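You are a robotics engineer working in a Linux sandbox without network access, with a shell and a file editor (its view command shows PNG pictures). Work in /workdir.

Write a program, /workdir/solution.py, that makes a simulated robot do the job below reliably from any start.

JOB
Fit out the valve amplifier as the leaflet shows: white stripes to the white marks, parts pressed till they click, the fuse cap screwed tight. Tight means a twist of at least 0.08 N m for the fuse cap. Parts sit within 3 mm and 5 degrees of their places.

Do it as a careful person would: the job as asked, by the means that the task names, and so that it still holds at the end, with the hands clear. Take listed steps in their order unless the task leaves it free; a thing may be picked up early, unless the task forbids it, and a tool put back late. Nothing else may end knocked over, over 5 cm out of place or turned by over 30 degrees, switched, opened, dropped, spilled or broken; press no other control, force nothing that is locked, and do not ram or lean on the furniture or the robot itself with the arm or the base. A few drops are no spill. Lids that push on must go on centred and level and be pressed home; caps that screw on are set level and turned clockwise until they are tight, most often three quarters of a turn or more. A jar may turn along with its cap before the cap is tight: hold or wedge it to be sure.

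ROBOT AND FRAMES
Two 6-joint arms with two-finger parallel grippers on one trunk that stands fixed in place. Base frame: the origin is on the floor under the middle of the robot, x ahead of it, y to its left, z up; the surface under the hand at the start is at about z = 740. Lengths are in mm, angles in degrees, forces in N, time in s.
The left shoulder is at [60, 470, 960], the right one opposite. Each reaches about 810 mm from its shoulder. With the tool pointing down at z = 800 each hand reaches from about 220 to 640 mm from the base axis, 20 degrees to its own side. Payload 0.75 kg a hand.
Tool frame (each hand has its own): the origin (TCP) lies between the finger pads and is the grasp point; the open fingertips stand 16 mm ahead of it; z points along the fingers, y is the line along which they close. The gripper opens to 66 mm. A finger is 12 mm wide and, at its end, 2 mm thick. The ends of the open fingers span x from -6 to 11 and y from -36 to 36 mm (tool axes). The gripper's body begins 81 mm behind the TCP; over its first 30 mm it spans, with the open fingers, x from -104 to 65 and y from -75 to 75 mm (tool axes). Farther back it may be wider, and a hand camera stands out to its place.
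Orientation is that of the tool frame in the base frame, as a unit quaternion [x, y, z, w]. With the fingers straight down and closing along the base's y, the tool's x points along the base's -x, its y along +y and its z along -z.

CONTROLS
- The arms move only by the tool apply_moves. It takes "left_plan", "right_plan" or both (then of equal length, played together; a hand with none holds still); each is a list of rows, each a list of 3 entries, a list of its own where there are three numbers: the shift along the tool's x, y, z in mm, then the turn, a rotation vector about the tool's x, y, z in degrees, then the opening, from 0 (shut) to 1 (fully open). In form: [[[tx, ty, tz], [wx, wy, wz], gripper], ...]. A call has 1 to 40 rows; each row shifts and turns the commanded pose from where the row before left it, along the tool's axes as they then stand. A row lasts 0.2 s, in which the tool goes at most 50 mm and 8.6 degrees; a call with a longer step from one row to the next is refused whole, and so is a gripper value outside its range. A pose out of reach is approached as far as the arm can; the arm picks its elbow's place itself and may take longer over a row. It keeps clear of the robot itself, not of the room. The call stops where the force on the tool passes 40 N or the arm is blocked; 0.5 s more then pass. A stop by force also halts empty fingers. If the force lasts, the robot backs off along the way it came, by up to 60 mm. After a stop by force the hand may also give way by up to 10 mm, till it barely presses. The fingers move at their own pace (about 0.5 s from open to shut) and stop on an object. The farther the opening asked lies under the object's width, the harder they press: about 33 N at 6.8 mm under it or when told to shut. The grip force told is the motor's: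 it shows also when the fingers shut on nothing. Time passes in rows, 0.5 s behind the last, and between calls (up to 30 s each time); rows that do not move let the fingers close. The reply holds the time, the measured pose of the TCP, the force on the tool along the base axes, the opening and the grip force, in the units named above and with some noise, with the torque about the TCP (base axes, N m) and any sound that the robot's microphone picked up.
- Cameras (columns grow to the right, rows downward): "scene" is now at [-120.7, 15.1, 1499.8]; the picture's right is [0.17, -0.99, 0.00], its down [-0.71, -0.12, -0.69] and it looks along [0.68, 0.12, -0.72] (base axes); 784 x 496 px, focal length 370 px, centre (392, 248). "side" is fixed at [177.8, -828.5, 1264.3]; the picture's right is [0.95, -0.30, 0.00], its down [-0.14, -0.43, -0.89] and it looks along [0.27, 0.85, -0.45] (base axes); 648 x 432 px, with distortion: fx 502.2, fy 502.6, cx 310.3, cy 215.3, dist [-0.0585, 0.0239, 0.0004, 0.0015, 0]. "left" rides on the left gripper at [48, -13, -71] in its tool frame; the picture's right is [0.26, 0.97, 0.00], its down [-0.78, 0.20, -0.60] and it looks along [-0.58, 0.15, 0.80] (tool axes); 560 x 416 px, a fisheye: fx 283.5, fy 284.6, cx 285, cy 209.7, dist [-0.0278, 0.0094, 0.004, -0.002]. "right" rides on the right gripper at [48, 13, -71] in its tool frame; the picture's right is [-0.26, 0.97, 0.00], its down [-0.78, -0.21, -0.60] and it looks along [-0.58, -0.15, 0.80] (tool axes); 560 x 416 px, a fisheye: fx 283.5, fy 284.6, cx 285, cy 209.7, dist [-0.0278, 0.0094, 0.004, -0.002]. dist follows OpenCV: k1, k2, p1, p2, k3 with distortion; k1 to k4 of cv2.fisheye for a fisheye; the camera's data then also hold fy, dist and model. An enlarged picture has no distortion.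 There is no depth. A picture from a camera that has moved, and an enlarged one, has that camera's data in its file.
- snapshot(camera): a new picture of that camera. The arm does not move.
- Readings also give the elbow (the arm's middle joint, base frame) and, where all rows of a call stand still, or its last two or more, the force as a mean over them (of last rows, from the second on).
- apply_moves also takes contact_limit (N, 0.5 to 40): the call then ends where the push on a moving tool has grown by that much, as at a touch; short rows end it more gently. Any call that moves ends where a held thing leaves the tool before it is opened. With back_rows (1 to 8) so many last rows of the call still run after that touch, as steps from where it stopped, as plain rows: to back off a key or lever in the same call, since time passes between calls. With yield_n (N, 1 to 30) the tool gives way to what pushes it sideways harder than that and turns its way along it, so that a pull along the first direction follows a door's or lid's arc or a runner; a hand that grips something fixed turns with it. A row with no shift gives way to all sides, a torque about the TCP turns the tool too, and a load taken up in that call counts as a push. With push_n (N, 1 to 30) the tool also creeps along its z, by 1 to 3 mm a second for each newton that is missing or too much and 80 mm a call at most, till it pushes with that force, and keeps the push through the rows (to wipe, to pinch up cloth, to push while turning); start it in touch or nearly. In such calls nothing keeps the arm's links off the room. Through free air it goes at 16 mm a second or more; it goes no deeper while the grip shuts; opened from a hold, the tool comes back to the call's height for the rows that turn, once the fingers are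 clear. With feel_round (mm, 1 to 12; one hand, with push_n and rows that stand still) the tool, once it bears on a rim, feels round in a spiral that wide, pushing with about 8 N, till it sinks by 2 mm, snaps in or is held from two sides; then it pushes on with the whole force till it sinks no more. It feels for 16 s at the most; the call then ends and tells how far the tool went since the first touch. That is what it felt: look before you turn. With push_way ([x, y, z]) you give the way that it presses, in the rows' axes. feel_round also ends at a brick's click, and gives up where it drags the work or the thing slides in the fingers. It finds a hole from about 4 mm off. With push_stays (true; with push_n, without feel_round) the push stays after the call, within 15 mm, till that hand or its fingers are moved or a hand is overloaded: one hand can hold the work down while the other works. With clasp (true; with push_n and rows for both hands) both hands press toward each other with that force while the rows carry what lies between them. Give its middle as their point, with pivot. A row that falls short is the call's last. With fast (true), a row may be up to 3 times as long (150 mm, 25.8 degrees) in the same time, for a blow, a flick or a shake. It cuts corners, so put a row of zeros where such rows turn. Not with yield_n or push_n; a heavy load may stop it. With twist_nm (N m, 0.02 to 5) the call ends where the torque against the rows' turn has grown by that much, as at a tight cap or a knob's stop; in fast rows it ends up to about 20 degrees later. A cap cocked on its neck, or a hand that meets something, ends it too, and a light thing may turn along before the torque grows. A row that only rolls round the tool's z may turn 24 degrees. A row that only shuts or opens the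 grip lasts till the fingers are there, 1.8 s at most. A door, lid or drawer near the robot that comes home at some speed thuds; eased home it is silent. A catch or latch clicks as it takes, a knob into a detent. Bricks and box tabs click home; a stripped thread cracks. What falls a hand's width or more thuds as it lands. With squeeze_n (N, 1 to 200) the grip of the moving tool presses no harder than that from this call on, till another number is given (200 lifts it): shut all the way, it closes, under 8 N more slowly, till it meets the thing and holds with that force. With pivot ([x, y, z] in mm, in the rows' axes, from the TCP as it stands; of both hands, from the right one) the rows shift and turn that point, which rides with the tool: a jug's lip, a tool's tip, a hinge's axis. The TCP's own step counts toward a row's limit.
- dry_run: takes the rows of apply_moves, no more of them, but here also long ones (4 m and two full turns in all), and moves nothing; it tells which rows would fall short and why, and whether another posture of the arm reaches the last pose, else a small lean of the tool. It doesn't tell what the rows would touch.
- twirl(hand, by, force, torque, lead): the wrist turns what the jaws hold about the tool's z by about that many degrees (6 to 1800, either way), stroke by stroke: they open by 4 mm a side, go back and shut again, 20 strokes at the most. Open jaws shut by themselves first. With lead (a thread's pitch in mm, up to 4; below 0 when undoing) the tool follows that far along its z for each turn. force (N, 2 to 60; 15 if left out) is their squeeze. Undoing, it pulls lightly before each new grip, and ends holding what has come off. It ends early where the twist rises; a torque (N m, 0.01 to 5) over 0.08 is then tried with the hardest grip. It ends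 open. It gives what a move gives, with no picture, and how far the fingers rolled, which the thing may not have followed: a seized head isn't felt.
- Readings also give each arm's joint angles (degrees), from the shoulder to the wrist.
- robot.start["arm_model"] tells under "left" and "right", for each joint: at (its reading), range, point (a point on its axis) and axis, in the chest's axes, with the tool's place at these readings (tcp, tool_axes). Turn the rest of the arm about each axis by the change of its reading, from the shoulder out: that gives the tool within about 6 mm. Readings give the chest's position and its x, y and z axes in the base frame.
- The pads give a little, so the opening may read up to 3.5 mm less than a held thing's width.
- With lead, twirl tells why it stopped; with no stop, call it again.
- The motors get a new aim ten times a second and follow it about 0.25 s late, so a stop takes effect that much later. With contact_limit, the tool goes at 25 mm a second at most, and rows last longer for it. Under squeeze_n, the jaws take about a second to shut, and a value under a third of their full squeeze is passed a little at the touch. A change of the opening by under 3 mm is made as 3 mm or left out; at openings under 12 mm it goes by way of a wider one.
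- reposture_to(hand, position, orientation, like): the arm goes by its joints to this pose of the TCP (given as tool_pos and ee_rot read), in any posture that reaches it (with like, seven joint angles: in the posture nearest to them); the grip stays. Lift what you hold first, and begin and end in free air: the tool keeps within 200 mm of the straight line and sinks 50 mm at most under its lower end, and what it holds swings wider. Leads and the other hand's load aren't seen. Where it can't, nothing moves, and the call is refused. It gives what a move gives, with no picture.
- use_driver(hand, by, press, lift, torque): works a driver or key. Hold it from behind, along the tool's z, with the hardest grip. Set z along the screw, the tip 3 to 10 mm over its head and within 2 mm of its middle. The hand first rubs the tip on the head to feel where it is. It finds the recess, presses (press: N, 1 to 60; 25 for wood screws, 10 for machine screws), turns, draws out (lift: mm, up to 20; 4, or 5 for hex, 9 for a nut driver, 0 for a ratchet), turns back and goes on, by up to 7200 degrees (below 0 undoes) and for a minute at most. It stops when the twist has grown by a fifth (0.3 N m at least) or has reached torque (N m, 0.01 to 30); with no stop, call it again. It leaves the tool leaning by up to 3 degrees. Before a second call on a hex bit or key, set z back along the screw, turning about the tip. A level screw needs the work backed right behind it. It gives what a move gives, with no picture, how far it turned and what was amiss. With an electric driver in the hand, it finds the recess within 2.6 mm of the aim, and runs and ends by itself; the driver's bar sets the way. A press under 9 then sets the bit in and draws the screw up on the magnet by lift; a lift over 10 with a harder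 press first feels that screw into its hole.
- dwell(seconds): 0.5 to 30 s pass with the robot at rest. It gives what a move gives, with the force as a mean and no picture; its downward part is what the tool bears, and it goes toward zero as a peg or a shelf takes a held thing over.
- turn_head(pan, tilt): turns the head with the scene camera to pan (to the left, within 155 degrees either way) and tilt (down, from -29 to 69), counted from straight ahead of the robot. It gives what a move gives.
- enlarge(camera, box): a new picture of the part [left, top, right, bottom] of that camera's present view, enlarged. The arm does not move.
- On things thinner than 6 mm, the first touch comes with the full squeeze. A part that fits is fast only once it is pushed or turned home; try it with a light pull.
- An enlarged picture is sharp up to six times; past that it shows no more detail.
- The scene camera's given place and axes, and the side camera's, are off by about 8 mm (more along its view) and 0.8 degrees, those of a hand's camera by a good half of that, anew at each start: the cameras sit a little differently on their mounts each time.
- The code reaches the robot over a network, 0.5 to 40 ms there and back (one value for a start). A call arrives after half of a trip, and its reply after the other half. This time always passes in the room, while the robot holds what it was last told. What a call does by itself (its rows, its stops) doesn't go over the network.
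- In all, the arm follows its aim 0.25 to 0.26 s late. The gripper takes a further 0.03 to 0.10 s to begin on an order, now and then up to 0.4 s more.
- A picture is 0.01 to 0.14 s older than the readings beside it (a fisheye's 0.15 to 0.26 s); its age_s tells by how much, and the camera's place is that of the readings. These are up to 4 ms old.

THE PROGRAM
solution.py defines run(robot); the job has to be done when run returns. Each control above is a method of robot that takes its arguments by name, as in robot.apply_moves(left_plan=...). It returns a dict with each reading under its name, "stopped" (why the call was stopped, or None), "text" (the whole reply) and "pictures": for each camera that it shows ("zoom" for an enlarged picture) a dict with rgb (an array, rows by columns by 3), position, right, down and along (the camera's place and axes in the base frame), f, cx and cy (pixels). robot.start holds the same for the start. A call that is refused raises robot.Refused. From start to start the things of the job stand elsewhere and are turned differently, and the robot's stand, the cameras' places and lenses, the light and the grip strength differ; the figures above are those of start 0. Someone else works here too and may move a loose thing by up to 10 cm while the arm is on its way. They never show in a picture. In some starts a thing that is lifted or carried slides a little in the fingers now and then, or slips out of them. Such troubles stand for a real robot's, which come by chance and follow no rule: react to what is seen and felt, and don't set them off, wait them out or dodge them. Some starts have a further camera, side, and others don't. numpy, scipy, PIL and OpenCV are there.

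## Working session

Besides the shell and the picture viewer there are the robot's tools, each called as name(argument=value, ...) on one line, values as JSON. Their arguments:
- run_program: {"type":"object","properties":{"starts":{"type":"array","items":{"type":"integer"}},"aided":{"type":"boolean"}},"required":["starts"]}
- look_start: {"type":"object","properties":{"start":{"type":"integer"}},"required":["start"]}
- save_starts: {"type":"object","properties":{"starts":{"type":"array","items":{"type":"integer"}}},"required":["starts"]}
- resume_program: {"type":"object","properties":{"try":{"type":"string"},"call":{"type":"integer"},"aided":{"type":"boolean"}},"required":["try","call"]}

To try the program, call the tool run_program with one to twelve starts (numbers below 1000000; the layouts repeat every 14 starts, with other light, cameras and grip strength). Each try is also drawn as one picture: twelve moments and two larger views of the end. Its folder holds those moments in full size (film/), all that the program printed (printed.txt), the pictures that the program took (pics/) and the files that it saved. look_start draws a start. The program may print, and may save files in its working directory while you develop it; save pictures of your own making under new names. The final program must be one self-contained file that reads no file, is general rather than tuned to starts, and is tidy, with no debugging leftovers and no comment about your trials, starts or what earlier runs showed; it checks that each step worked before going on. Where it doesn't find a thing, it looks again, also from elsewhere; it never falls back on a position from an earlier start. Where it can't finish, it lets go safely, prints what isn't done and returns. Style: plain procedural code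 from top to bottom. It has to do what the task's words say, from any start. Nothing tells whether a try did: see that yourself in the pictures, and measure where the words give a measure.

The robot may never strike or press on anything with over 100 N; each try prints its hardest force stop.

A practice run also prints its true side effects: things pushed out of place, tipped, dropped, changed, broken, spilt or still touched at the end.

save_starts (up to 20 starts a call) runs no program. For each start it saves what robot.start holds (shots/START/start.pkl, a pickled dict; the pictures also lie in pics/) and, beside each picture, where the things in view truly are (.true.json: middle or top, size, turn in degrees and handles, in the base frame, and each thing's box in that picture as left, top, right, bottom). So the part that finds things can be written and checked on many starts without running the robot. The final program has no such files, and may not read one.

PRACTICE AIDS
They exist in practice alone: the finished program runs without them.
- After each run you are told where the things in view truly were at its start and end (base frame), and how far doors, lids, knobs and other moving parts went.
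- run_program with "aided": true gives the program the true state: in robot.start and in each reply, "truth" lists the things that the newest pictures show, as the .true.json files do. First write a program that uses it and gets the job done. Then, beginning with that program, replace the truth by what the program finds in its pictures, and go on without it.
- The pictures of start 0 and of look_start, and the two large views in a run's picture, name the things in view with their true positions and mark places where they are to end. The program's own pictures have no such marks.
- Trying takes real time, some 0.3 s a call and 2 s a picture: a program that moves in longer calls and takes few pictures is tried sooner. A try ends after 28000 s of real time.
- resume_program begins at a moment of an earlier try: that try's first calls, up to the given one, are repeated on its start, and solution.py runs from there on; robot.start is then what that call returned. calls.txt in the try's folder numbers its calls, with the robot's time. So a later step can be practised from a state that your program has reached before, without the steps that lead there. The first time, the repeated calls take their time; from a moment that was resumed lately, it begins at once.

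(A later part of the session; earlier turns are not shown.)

```bash
cd /workdir; ls; ls runs | tail -20; wc -l src/*.py; cat src/80_fit.py
```

```text
__pycache__
dev
pics
runs
shots
solution.py
src
start0
view
013_start27
014_start0
014_start10
014_start5
014_start6
015_start11
015_start13
015_start6
015_start7
016_start11
016_start13
016_start6
016_start7
017_start13
018_start13
019_start1
020_start13
020_start2
020_start8
020_start9
   185 src/10_geo.py
    78 src/15_arm.py
   221 src/20_fit.py
    60 src/30_models.py
   122 src/32_parts.py
    32 src/35_hand.py
   149 src/40_move.py
    89 src/45_look.py
   217 src/50_find.py
   126 src/55_room.py
   247 src/60_plan.py
   145 src/65_start.py
   101 src/70_slide.py
   238 src/75_pick.py
   182 src/80_fit.py
    74 src/90_run.py
  2266 total


# ---------------------------------------------------------------------------------------------
# Fitting parts
# ---------------------------------------------------------------------------------------------
FEELING = np.vstack([np.zeros((1, 3)), ring_points(1.2, 0, 6), ring_points(2.4, 0, 8)])
TIGHT = 0.17        # N m


def loose(kind):
    if not any(part.kind is kind for part in world.loose):
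        search(kind)
    return [part for part in world.loose if part.kind is kind]


def take_long(job):
    """Pick a long part up across its body and pass it to the hand that is to fit it."""
    for _ in range(3):
        make_room(loose(job.kind), picks_across)
        giver = pick_up(loose(job.kind), picks_across).hand
        look_over(giver)
        plan = plan_handover(giver, job)
        if plan:
            hand = hand_over(giver, plan)
            load = arms[hand].load
            if job.kind.pins and not find_stripe(hand, [load.pose[:3, :3] @ (sin(a), -cos(a), -0.3) for a in (0, 35, -35)]):
                raise Trouble(f"the stripe of the {job.kind.name} is not to be seen")
            return hand
        set_down(giver)
    raise Trouble(f"the {job.kind.name} can't be passed on")


def take_short(job):
    """Pick a standing part up with a hand that can fit it, if need be after moving it."""
    seats = {hand: seat_grasps(hand, job) for hand in HANDS}
    for detour in (7, 14, 22, 30):
        def choose(hand, part):
            moves = picks_to_move(hand, part) if job.kind is not FUSE else []
            for option in moves:
                option.cost += seats[hand][1].min(initial=5) + detour
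            return picks_to_fit(hand, part, seats[hand]) + moves

        make_room(loose(job.kind), choose)
        option = pick_up(loose(job.kind), choose)
        if option.fits:
            return option.hand
        set_down(option.hand, job)
    raise Trouble(f"no hand can fit the {job.kind.name}")


def seat_view(hand, job):
    around = np.clip(job.pose[:3, 3] * [1, 1, 0] + ring_points(110, 0, 8), (-150, -100, 0), (150, 100, 0))
    fingers = carry(inv(world.chassis) @ tool(hand), ball(PAD, 25))
    return chassis_view(hand, world.chassis, np.vstack([around, fingers]))


def chassis_seen(view, job):
    """The chassis' pose as a hand's camera shows it round a job's seat."""
    found = fit([view], chassis_outline, world.chassis, freedom(world.chassis @ job.pose, (4, 4, 3), (1, 1, 1)), 4)
    if found.score < 0.4:
        raise Trouble("the chassis is not where it was")
    return found.pose


def line_up(hand, job):
    """Bring the load over its seat, and tell the seat's pose as the hand's camera sees it."""
    load = arms[hand].load
    spins = np.array([rz(spin) for spin in SPINS.get(job.kind, [0])])
    cost = seat_costs(hand, job, spins @ inv(load.pose))
    if not np.isfinite(cost.min()):
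        raise Trouble(f"the seat of the {job.kind.name} is out of reach")
    seat = job.pose @ spins[cost.argmin()]
    park(OTHER[hand])
    travel(hand, posture(hand, world.chassis @ seat @ shift(z=job.rims[0] + 20) @ inv(load.pose), 0), 2)
    check_hold(hand)
    view = seat_view(hand, job)
    if measure_load(hand, view, 2, 3) < 0.2:
        raise Trouble(f"the {job.kind.name} is not to be seen in the hand")
    if job.kind in KNOBS:
        load.pose = load.pose @ rz(stripe_turn(view, job.kind, tool(hand) @ load.pose)[0])
    view.covers += placed(tool(hand), solids_of(load))
    return chassis_seen(view, job) @ seat


def height_over(hand, seat):
    return (inv(seat) @ tool(hand) @ arms[hand].load.pose)[2, 3]


def bear_down(hand, seat, height, force=0):
    """Move the load down its seat's axis to a height, pressing with a force on top of that."""
    load = arms[hand].load
    path = line(hand, seat @ shift(z=height_over(hand, seat)) @ inv(load.pose), seat @ shift(z=height) @ inv(load.pose), 2)
    pushes = [jacobian(hand, q, load.pose[:3, 3])[:, :3] @ (-force * seat[:3, 2]) for q in path]
    play({hand: rows_along(hand, path, pushes)})
    return height_over(hand, seat)


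def pass_rim(hand, seat, rim):
    """Lower the load past the height of a rim, feeling round where it comes to stand on that; tell where it went in."""
    load = arms[hand].load
    for offset in FEELING:
        aim = seat @ shift(*offset)
        above = aim @ shift(z=rim + 3.5) @ inv(load.pose)
        straight(hand, above, 5)
        settle_at(hand, above, load.pose[:3, 3], 0.4, 4)
        if bear_down(hand, aim, rim - 8) < rim - 4:
            return aim
    raise Trouble(f"the {load.kind.name} does not go into its seat")


def press_home(hand, job, seat):
    """Press the load into its seat, harder and harder, till it clicks or, if it has no click, is down."""
    height = bear_down(hand, seat, job.stop - 2)
    for force in (5, 10, 16, 22, 28):
        if "snap" in state.heard or height < job.stop + (-5 if job.clicks else 1):
            break
        height = bear_down(hand, seat, max(height - 5, job.stop - 2), force)
    bear_down(hand, seat, height - 0.1)
    return "snap" in state.heard if job.clicks else height < job.stop + 3


def let_go(hand):
    width, arms[hand].load = arms[hand].width, None
    grip(hand, width + 10)
    withdraw(hand)


def seat_error(camera, job):
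    """How far above its seat the camera shows a fitted part; None if it doesn't show it there."""
    T = world.chassis @ job.pose
    view = part_view(camera, job.kind, T, 45)
    view.covers += placed(world.chassis, [solid for other in world.fitted if other is not job for solid in solids_of(other)])
    found = fit([view], job.kind.outline, T, freedom(T, (1.5, 1.5, 4), (1, 1, 0)), 4)
    return (inv(T) @ found.pose)[2, 3] if found.score > 0.3 else None


def fit_part(job):
    hand = take_long(job) if job.kind in LONG else take_short(job)
    seat = line_up(hand, job)
    state.heard = ""
    for rim in job.rims:
        seat = pass_rim(hand, seat, rim)
    home = press_home(hand, job, seat)
    world.fitted.append(job)
    let_go(hand)
    map_room()
    seat_error(hand, job)
    return home


def tighten(job):
    """Screw the cap down, stroke by stroke, till the fingers slip on it under a twist that makes it tight."""
    holds = np.array([job.pose @ shift(z=27) @ rz(turn) @ DOWN for turn in (0, 120, 240)])
    costs = {hand: strain(posture(hand, world.chassis @ holds)) for hand in HANDS}
    hand = min(HANDS, key=lambda hand: costs[hand].min())
    hold = holds[costs[hand].argmin()]

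    def wound_back(T):
        q = posture(hand, T, 0)
        if np.isnan(q).any():
            raise Trouble("the fuse cap is out of reach")
        return np.r_[q[:5], -150 * SIDE[hand]]

    park(OTHER[hand])
    arms[hand].opening = 40
    travel(hand, posture(hand, shift(z=40) @ world.chassis @ hold, 0), 2)
    start = wound_back(chassis_seen(seat_view(hand, job), job) @ hold)
    travel(hand, wound_back(shift(z=40) @ world.chassis @ hold))
    straight(hand, forward(hand, start), 6)
    roll, twists = np.eye(6)[5] * SIDE[hand], [0]
    for _ in range(7):
        follow({hand: paced(hand, [joints(hand), start], spin=8.2)})
        settle_at(hand, forward(hand, start), PAD, 1, 3)
        if grip(hand, 0, 25) < 2 * CAP.radius - 6:
            raise Trouble("the fuse cap is not on its holder")
        for turns in np.linspace(7.5, 300, 40).reshape(4, 10, 1):
            play({hand: rows_along(hand, start + turns * roll)})
            twists.append(state.reading[hand + "_wrist_torque"][2])
            if min(twists[-2:]) > TIGHT:
                return let_go(hand)
        grip(hand, 38)
    raise Trouble("the fuse cap does not get tight")
```

```bash
cd /workdir; cat src/90_run.py; cat src/40_move.py; cat dev/wrap.py dev/tr.py dev/build.sh
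```

```text
# ---------------------------------------------------------------------------------------------
# The job, in the leaflet's order: the part, its place, the height of its foot when it is home
# and the heights above that at which it has to pass a rim.
# ---------------------------------------------------------------------------------------------
STEPS = ([(COVER, TRANSFORMER, 0, (51, 40)), (FUSE, FUSE_HOLDER, 0, (20,)), (CAP, FUSE_HOLDER, 12, (20,))]
         + [(CAPACITOR, place, 0, (12,)) for place in CLAMPS]
         + [(SMALL, socket[:2], 12.7, (10,)) for socket in SOCKETS[:2]] + [(BROWN, SOCKETS[4][:2], 17, (14,))]
         + [(SCREEN, socket[:2], 0, (69, 13)) for socket in SOCKETS[:2]]
         + [(LARGE, socket[:2], 17, (14,)) for socket in SOCKETS[2:4]]
         + [(kind, SHAFTS[i], 3, (13,)) for kind, i in ((BLACK_KNOB, 1), (GREY_KNOB, 0), (GREY_KNOB, 2))])
JOBS = [Record(kind=kind, pose=shift(*place, z), rims=rims, stop=6 * (kind is CAP), clicks=kind not in (COVER, FUSE, CAP))
        for kind, place, z, rims in STEPS]


def clear_the_way(goal):
    """Move the parts that the chassis would push along."""
    stand, way = (hull(np.vstack([carry(T, FOOTPRINT + z * Z) for T in poses for z in (50, -50)]))
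                  for poses in ([world.chassis], [world.chassis, goal]))
    for part in list(world.loose):
        points = carry(part.pose, part.kind.points)
        if gap(points, [way]) < min(8, gap(points, [stand]) - 4) and best_pick([part], picks_to_move):
            set_down(pick_up([part], picks_to_move).hand, keep_off=[way])


def draw_up():
    """Bring the chassis to where the hands can work on it."""
    goal = chassis_goal()
    if way_to_go(world.chassis, goal) > 30:
        clear_the_way(goal)
        slide_chassis(goal)
        survey()


def clear_hands():
    """Take the hands off whatever they are at, set down what they hold and park them."""
    for hand, arm in arms.items():
        if arm.load and arm.width > max(arm.load.width - 6, 1):
            continue
        arm.load = None
        grip(hand, arm.width + 12)
    for hand, arm in sorted(arms.items(), key=lambda item: item[1].load is not None):
        if np.abs(joints(hand) - HOME[hand]).max() > 5 and clearance(arm_points(hand, joints(hand), arm.width, arm.load)[None])[0] < 12:
            withdraw(hand)
        if arm.load:
            set_down(hand)
        park(hand)


def persist(step, *arguments):
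    """Do a step; after a trouble, clear the hands, look everything over and try again."""
    for attempt in range(6):
        try:
            if attempt:
                clear_hands()
                check_chassis()
                survey()
            return step(*arguments)
        except Trouble as trouble:
            print(f"Trouble: {trouble}.")
    raise Trouble("a step failed again and again")


def run(robot):
    begin(robot)
    calibrate()
    survey()
    persist(draw_up)
    for job in JOBS:
        persist(fit_part, job)
        if job.kind is CAP:
            persist(tighten, job)
    clear_hands()


# ---------------------------------------------------------------------------------------------
# Moving. Joint angles and poses are true ones (readings plus the calibrated offsets); the
# motors' aims run ahead of them by what friction, sag and a wanted push take up.
# ---------------------------------------------------------------------------------------------
state, world = Record(), Record()


class Trouble(Exception):
    """A step did not work."""


def note(reply):
    """Keep what a reply tells about the arms."""
    state.reading = reply
    state.heard += "".join(line for line in reply["text"].splitlines() if line.startswith("heard"))
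    for hand, arm in arms.items():
        q = np.delete(np.array(reply[hand + "_joint angles"], float), 2)
        miss = reply[hand + "_tool_pos"] - forward(hand, q)[:3, 3]
        slopes = np.radians(1000 * jacobian(hand, q)[:, :3])
        arm.motors = q + slopes @ np.linalg.solve(slopes.T @ slopes + 4 * np.eye(3), miss)
        arm.width = reply[hand + "_gripper_width"]
    return reply


def true_joints(hand, motors, offsets):
    load = shoulder_load(hand, motors)
    return motors + offsets[:6] + [0, offsets[6] * (load - 6), 0, 0, 0, 0]


def joints(hand):
    return true_joints(hand, arms[hand].motors, arms[hand].offsets)


def tool(hand):
    return forward(hand, joints(hand))


def reset_aim(hand):
    """Set the motors' aim to where the arm stands."""
    arm = arms[hand]
    arm.aim, arm.way = forward(hand, arm.motors + lead(hand, arm.motors, 0)), np.zeros(6)
    try:
        note(state.robot.reposture_to(hand=hand, position=arm.aim[:3, 3].tolist(),
                                      orientation=Rotation.from_matrix(arm.aim[:3, :3]).as_quat().tolist(),
                                      like=np.insert(arm.motors, 2, 0).tolist()))
    except state.robot.Refused:
        arm.aim = forward(hand, arm.motors)


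def rows_to(arm, aim):
    """Rows from the arm's present aim to a new one, rounded as the robot rounds them."""
    start, rows = arm.aim, []
    step = inv(start) @ aim
    count = int(max(norm(step[:3, 3]) / 49, norm(turn_of(step)) / 8.5)) + 1
    for i in range(count):
        step = inv(arm.aim) @ between(start, aim, (i + 1) / count)
        slide, turn = np.round(step[:3, 3], 1), np.round(turn_of(step), 2)
        arm.aim = arm.aim @ turned(turn, slide)
        rows.append([slide.tolist(), turn.tolist(), arm.opening / OPENING])
    return rows


def rows_along(hand, path, pushes=None):
    """Rows that take the joints along the path; pushes (rows of N m) are for the motors to add."""
    arm, rows = arms[hand], []
    last = joints(hand)
    for i, q in enumerate(path):
        arm.way = np.where(np.abs(q - last) > 0.02, np.sign(q - last), arm.way)
        motors = 2 * q - true_joints(hand, q, arm.offsets)
        motors += lead(hand, motors, arm.way) + arm.trim[(arm.way > 0).astype(int), range(6)]
        if pushes is not None:
            motors += pushes[i] / STIFFNESS
        rows += rows_to(arm, forward(hand, np.clip(motors, LOWEST + [1, 1, 1, 1, -9, 1], HIGHEST - 0.5)))
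        last = q
    return rows


def play(plans, rest=1, **options):
    """Send the hands' rows, with so many rows of rest behind them."""
    length = max(len(rows) for rows in plans.values()) + rest
    for hand, rows in plans.items():
        rows += [[[0, 0, 0], [0, 0, 0], arms[hand].opening / OPENING]] * (length - len(rows))
    for first in range(0, length, 40):
        reply = note(state.robot.apply_moves(**{hand + "_plan": rows[first:first + 40]
                                                for hand, rows in plans.items()}, **options))
        if reply["stopped"]:
            for hand in plans:
                reset_aim(hand)
            raise Trouble(f"a move was stopped ({reply['stopped']})")
    for hand in plans:
        if f"{hand} hand out of reach" in reply["text"]:
            reset_aim(hand)


def follow(paths, rest=1):
    """Move through free air along the hands' paths, and learn from where the joints come to rest."""
    before = {hand: joints(hand) for hand in paths}
    play({hand: rows_along(hand, path) for hand, path in paths.items()}, rest)
    for hand, path in paths.items():
        arm, short = arms[hand], path[-1] - joints(hand)
        moved = np.abs(path[-1] - before[hand]) > 0.03
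        if rest and np.abs(short).max() < 2.5:
            arm.trim *= 1 if np.abs(path[-1] - before[hand]).max() < 15 else 0.6
            arm.trim[(arm.way > 0).astype(int), range(6)] += 0.5 * short * moved
            arm.trim = np.clip(arm.trim, -0.8, 0.8)


def paced(hand, corners, speed=40., spin=7.5):
    """Joint angles, one a row, along straight pieces in joint space, easing off at the end."""
    fine = np.vstack([np.linspace(a, b, int(np.abs(b - a).max() / 3) + 2)[:-1]
                      for a, b in zip(corners, corners[1:])] + [corners[-1]])
    poses = [forward(hand, q) for q in fine]
    steps = [inv(a) @ b for a, b in zip(poses, poses[1:])]
    rows = np.cumsum([0] + [max(norm(s[:3, 3]) / speed, norm(turn_of(s)) / spin, 1e-6) for s in steps])
    marks = np.linspace(0, rows[-1], int(rows[-1]) + 2)[1:]
    if rows[-1] > 2:
        marks = np.r_[0.4, np.linspace(0.4, rows[-1] - 0.3, int(rows[-1]) + 1)[1:], rows[-1]]
    return np.column_stack([np.interp(marks, rows, fine[:, j]) for j in range(6)])


def line(hand, A, B, step):
    """Joint angles along the straight way of the tool from A to B."""
    count = int(max(norm(B[:3, 3] - A[:3, 3]) / step, norm(turn_of(inv(A) @ B)) / 6)) + 1
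    path = posture(hand, np.array([between(A, B, (i + 1) / count) for i in range(count)]), 0.5)
    if np.isnan(path).any() or np.abs(np.diff(path, axis=0)).max(initial=0) > 60:
        raise Trouble("a place is out of reach")
    return path


def straight(hand, T, step=12., rest=1):
    """Move the tool straight to T, by so many millimetres a row."""
    follow({hand: line(hand, tool(hand), T, step)}, rest)


def settle_at(hand, T, point=(0, 0, 0), within=0.8, tries=5):
    """Correct the tool's pose till a point of it is that near its place (its height matters less)."""
    for _ in range(tries):
        now = tool(hand)
        if norm((carry(now, point) - carry(T, point)) * [1, 1, 0.5]) < within and norm(turn_of(inv(now) @ T)) < 1:
            break
        straight(hand, T)


def grip(hand, opening, squeeze=200):
    arms[hand].opening = float(np.clip(opening, 0, OPENING))
    play({hand: []}, 1, squeeze_n=squeeze)
    return arms[hand].width

# ======================= development wrappers =======================
import pickle, time, os, sys, io, contextlib, traceback, builtins
np.set_printoptions(precision=1, suppress=True, linewidth=220)
cv2.setNumThreads(1)
KINDS={k.name:k for k in SEARCH_ORDER}
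def d6(T): return np.r_[T[:3,3],turn_of(T)]
DEV=Record(calls=0,views=0,out=None,ims=[],truth=None)
def log(*a):
    DEV.out.write('%6.1f #%d '%(state.reading['time'] if hasattr(state,'reading') else 0,DEV.calls)+' '.join(('%.2f'%x if isinstance(x,float) else str(x)) for x in a)+'\n'); DEV.out.flush()
def print(*a): log('PRINT',*a); builtins.print(*a)
class Proxy:
    def __init__(s,r): s.r=r; s.start=r.start; s.Refused=r.Refused
    def __getattr__(s,n):
        f=getattr(s.r,n)
        def g(**k):
            DEV.calls+=1
            r=f(**k)
            odd=[l for l in r['text'].splitlines() if not any(l.startswith(p) for p in ('stops so far','time','left joints','right joints','left_','right_','chest','head pan','truth'))] if n not in('enlarge','snapshot') else []
            if odd or r.get('stopped'): log('  TEXT',n,r.get('stopped'),' | '.join(odd)[:400])
            if 'truth' in r: DEV.truth=r['truth']
            return r
        return g
class Pk(pickle.Pickler):
    def persistent_id(s,o):
        if isinstance(o,Record) and hasattr(o,'profile'): return o.name
    def reducer_override(s,o):
        if isinstance(o,Record): return (dict,(),None,None,iter(list(vars(o).items())+[('__rec__',1)]))
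        return NotImplemented
class Up(pickle.Unpickler):
    def persistent_load(s,n): return KINDS[n]
def revive(o,memo):
    if id(o) in memo: return memo[id(o)]
    if isinstance(o,dict):
        if '__rec__' in o:
            r=memo[id(o)]=Record(); vars(r).update({k:revive(v,memo) for k,v in o.items() if k!='__rec__'}); return r
        return {k:revive(v,memo) for k,v in o.items()}
    if isinstance(o,(list,tuple)): return type(o)(revive(v,memo) for v in o)
    return o
def dump(o,name):
    with open(name,'wb') as f: Pk(f).dump(o)
def undump(name): return revive(Up(open(name,'rb')).load(),{})
def snapshot_state():
    return dict(state={k:v for k,v in vars(state).items() if k not in('robot','reading','lenses')},lenses={c:{k:(v if k!='rgb' else v.shape) for k,v in l.items()} for c,l in state.lenses.items()},
                world={k:v for k,v in vars(world).items() if k!='heights'},arms=arms,calls=DEV.calls,views=DEV.views)
def checkpoint(tag):
    dump(snapshot_state(),'ck%04d.pkl'%DEV.calls); log('CHECKPOINT',tag)
def restore(name):
    D=undump(name); vars(state).update(D['state']); vars(world).update(D['world']); arms.update(D['arms'])
    state.lenses={c:{**l,'rgb':np.zeros(l['rgb'],np.uint8)} for c,l in D['lenses'].items()}
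    DEV.calls,DEV.views=D['calls'],D['views']
    world.fitted=[next(j for j in JOBS if j.kind is f.kind and np.allclose(j.pose,f.pose)) for f in world.fitted]
    if hasattr(world,'backdrop'): map_room()
def overlay(view,items):
    im=np.ascontiguousarray(np.asarray(view.raw).astype(np.uint8)).copy()
    for outline,T,col in items:
        for p in trace(view,outline,T,np.zeros((1,6))).pixels: cv2.circle(im,(int(p[0]*16),int(p[1]*16)),13,col,-1,cv2.LINE_AA,4)
    return im
def keep_image(name,im): cv2.imwrite(name,im[...,::-1],[cv2.IMWRITE_JPEG_QUALITY,92])
_look,_fit=look,fit
def look(camera,points):
    v=_look(camera,points); DEV.views+=1; v.id=DEV.views; v.items=[]; v.cam=camera
    os.makedirs('v',exist_ok=True)
    dump(dict(png=cv2.imencode('.png',np.asarray(v.raw))[1],camera=v.camera,f=v.f,centre=v.centre,covers=v.covers,cam=camera,tools={h:tool(h) for h in HANDS},loads={h:arms[h].load for h in HANDS},
              chassis=getattr(world,'chassis',None),fitted=world.fitted,loose=world.loose,by=sys._getframe(1).f_code.co_name,call=DEV.calls),'v/%03d.pkl'%v.id)
    return v
def fit(views,outline,T,twists,*a,**k):
    r=_fit(views,outline,T,twists,*a,**k); v=views[0]
    if hasattr(v,'id'):
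        who=sys._getframe(1).f_code.co_name
        log('  fit v%d %s %s score %.2f sup %d'%(v.id,v.cam,who,r.score,r.support),'moved',d6(inv(T)@r.pose))
        v.items.append((outline,r.pose,[(255,255,0),(0,255,255),(255,0,255)][len(v.items)%3]))
        im=overlay(v,v.items); cv2.putText(im,'%d %s %.2f'%(v.id,who,r.score),(4,16),0,.55,(255,255,0),1,cv2.LINE_AA); keep_image('v/%03d.jpg'%v.id,im)
    return r
_find_parts=find_parts
def find_parts(plan,wanted):
    t=time.process_time(); parts=_find_parts(plan,wanted); plan.free=None
    keep_image('survey%04d.jpg'%DEV.calls,np.rot90(overlay(plan,[(p.kind.outline,p.pose,(255,255,0)) for p in parts]+[(lambda e,st=st:tray_edges(st),T,(255,0,0)) for T,st in zip(world.trays,(STANDS,FUSE_STAND))])))
    log('survey %.0fs'%(time.process_time()-t),len(parts),'of',len(wanted),' '.join('%s/%s%d(%d,%d)'%(p.kind.name[:7],p.stance[0],p.score*100,*p.pose[:2,3]) for p in parts)); return parts
def traced(name,show=lambda r,*a,**k:''):
    f=globals()[name]
    def g(*a,**k):
        t=time.process_time(); r=f(*a,**k); log(name,[x if isinstance(x,(str,int)) else round(x,1) for x in a if isinstance(x,(str,int,float))],show(r,*a,**k),'cpu %.1f'%(time.process_time()-t)); return r
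    globals()[name]=g
def force(h): return np.array(state.reading[h+'_wrist_force'])
def _init(s,*a): Exception.__init__(s,*a); log('TROUBLE',*a,'in',[f.name for f in traceback.extract_stack()[-7:-1] if f.name!='g'])
Trouble.__init__=_init
def session(body):
    def run(robot):
        DEV.out=open('out.txt','w')
        try: body(Proxy(robot))
        except Exception: log('CRASH',traceback.format_exc()); builtins.print('CRASH',traceback.format_exc()[-300:])
        log('END cpu',time.process_time())
    return run
def resume(robot,name):
    state.robot=robot; restore(name); note(robot.start)
def true_offset(kind,seat_local,tag=''):
    if 'truth' not in state.robot.start: return
    tr=state.robot.snapshot(camera='scene').get('truth')
    if not tr: return
    tr=tr if isinstance(tr,list) else tr['things']
    ch=[t for t in tr if 'chassis' in t['name']][0]; C=shift(*ch['centre'][:2],DECK)@rz(ch['yaw'])
    own=[t for t in tr if t['name'].endswith(kind.name)]
    if not own: return log('TRUE none')
    t=min(own,key=lambda t:norm((carry(inv(C@seat_local),t['centre']))[:2]))
    log('TRUE',tag,kind.name,'foot',carry(inv(C@seat_local),t['centre'])-Z*(kind.height-kind.pins)/2,'yaw',wrap(t['yaw']-ch['yaw']),'tilt',t['tilt'])
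traced('check_chassis',lambda r:(round(r,1),d6(world.chassis)))
traced('choose_handles',lambda r,g:r and [(h,carry(o.hold,PAD).round(),int(acos(-o.hold[2,2])),round(float(o.cost),1)) for h,o in r.items()])
def hs(H): return 'z%.0f t%.0f turn%.0f'%(carry(H,PAD)[2],atan2(H[2,0],-H[2,2]),heading(H[:3,1]))
traced('pick_up',lambda o,*a:(o.part.kind.name,o.hand,hs(o.hold),'cost %.1f'%o.cost,o.fits,o.part.pose[:3,3],'q',joints(o.hand)))
traced('close_on',lambda r,h,k,T,w:(r,arms[h].width))
traced('plan_handover',lambda o,*a:o and (hs(o.hold),'cost %.1f'%o.cost,o.pose[:3,3]))
traced('stripe_turn',lambda r,*a:np.array([wrap(r[0]),r[1]*10]))
traced('end_is_closed',lambda r,view,T:(r,np.ptp(np.percentile(np.log(sample(view.rgb,project(view,carry(T,np.vstack([ring_points(r,76,24) for r in (3,6,9,12,14)])))).mean(-1)+10),(5,95)))))
traced('bear_down',lambda r,h,seat,*a:(d6(inv(seat)@tool(h)@arms[h].load.pose),'F',force(h),'w',arms[h].width))
traced('line_up',lambda r,h,job:(hs(inv(arms[h].load.pose)),'q',joints(h)))
traced('set_down',lambda r,*a,**k:world.loose[-1].pose[:3,3]); traced('drag',lambda r,g:(d6(world.chassis),[arms[h].width for h in HANDS]))
traced('press_home',lambda r,*a:r); traced('seat_error',lambda r,*a:r); traced('search'); traced('make_room')
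traced('tighten',lambda r,j:state.reading['right_wrist_torque']+state.reading['left_wrist_torque'])
_fit_part,_line_up,_pass_rim=fit_part,line_up,pass_rim
def fit_part(job):
    log('======== JOB',JOBS.index(job),job.kind.name); checkpoint('job %d'%JOBS.index(job)); DEV.job=job
    r=_fit_part(job); true_offset(job.kind,job.pose,'END'); return r
def line_up(hand,job):
    checkpoint('taken'); return _line_up(hand,job)
_run=run
@session
def run(robot): _run(robot)
#!/bin/bash
cd /workdir; cat src/*.py dev/wrap.py "$@" > solution.py; python -m py_compile solution.py && wc -l solution.py
```

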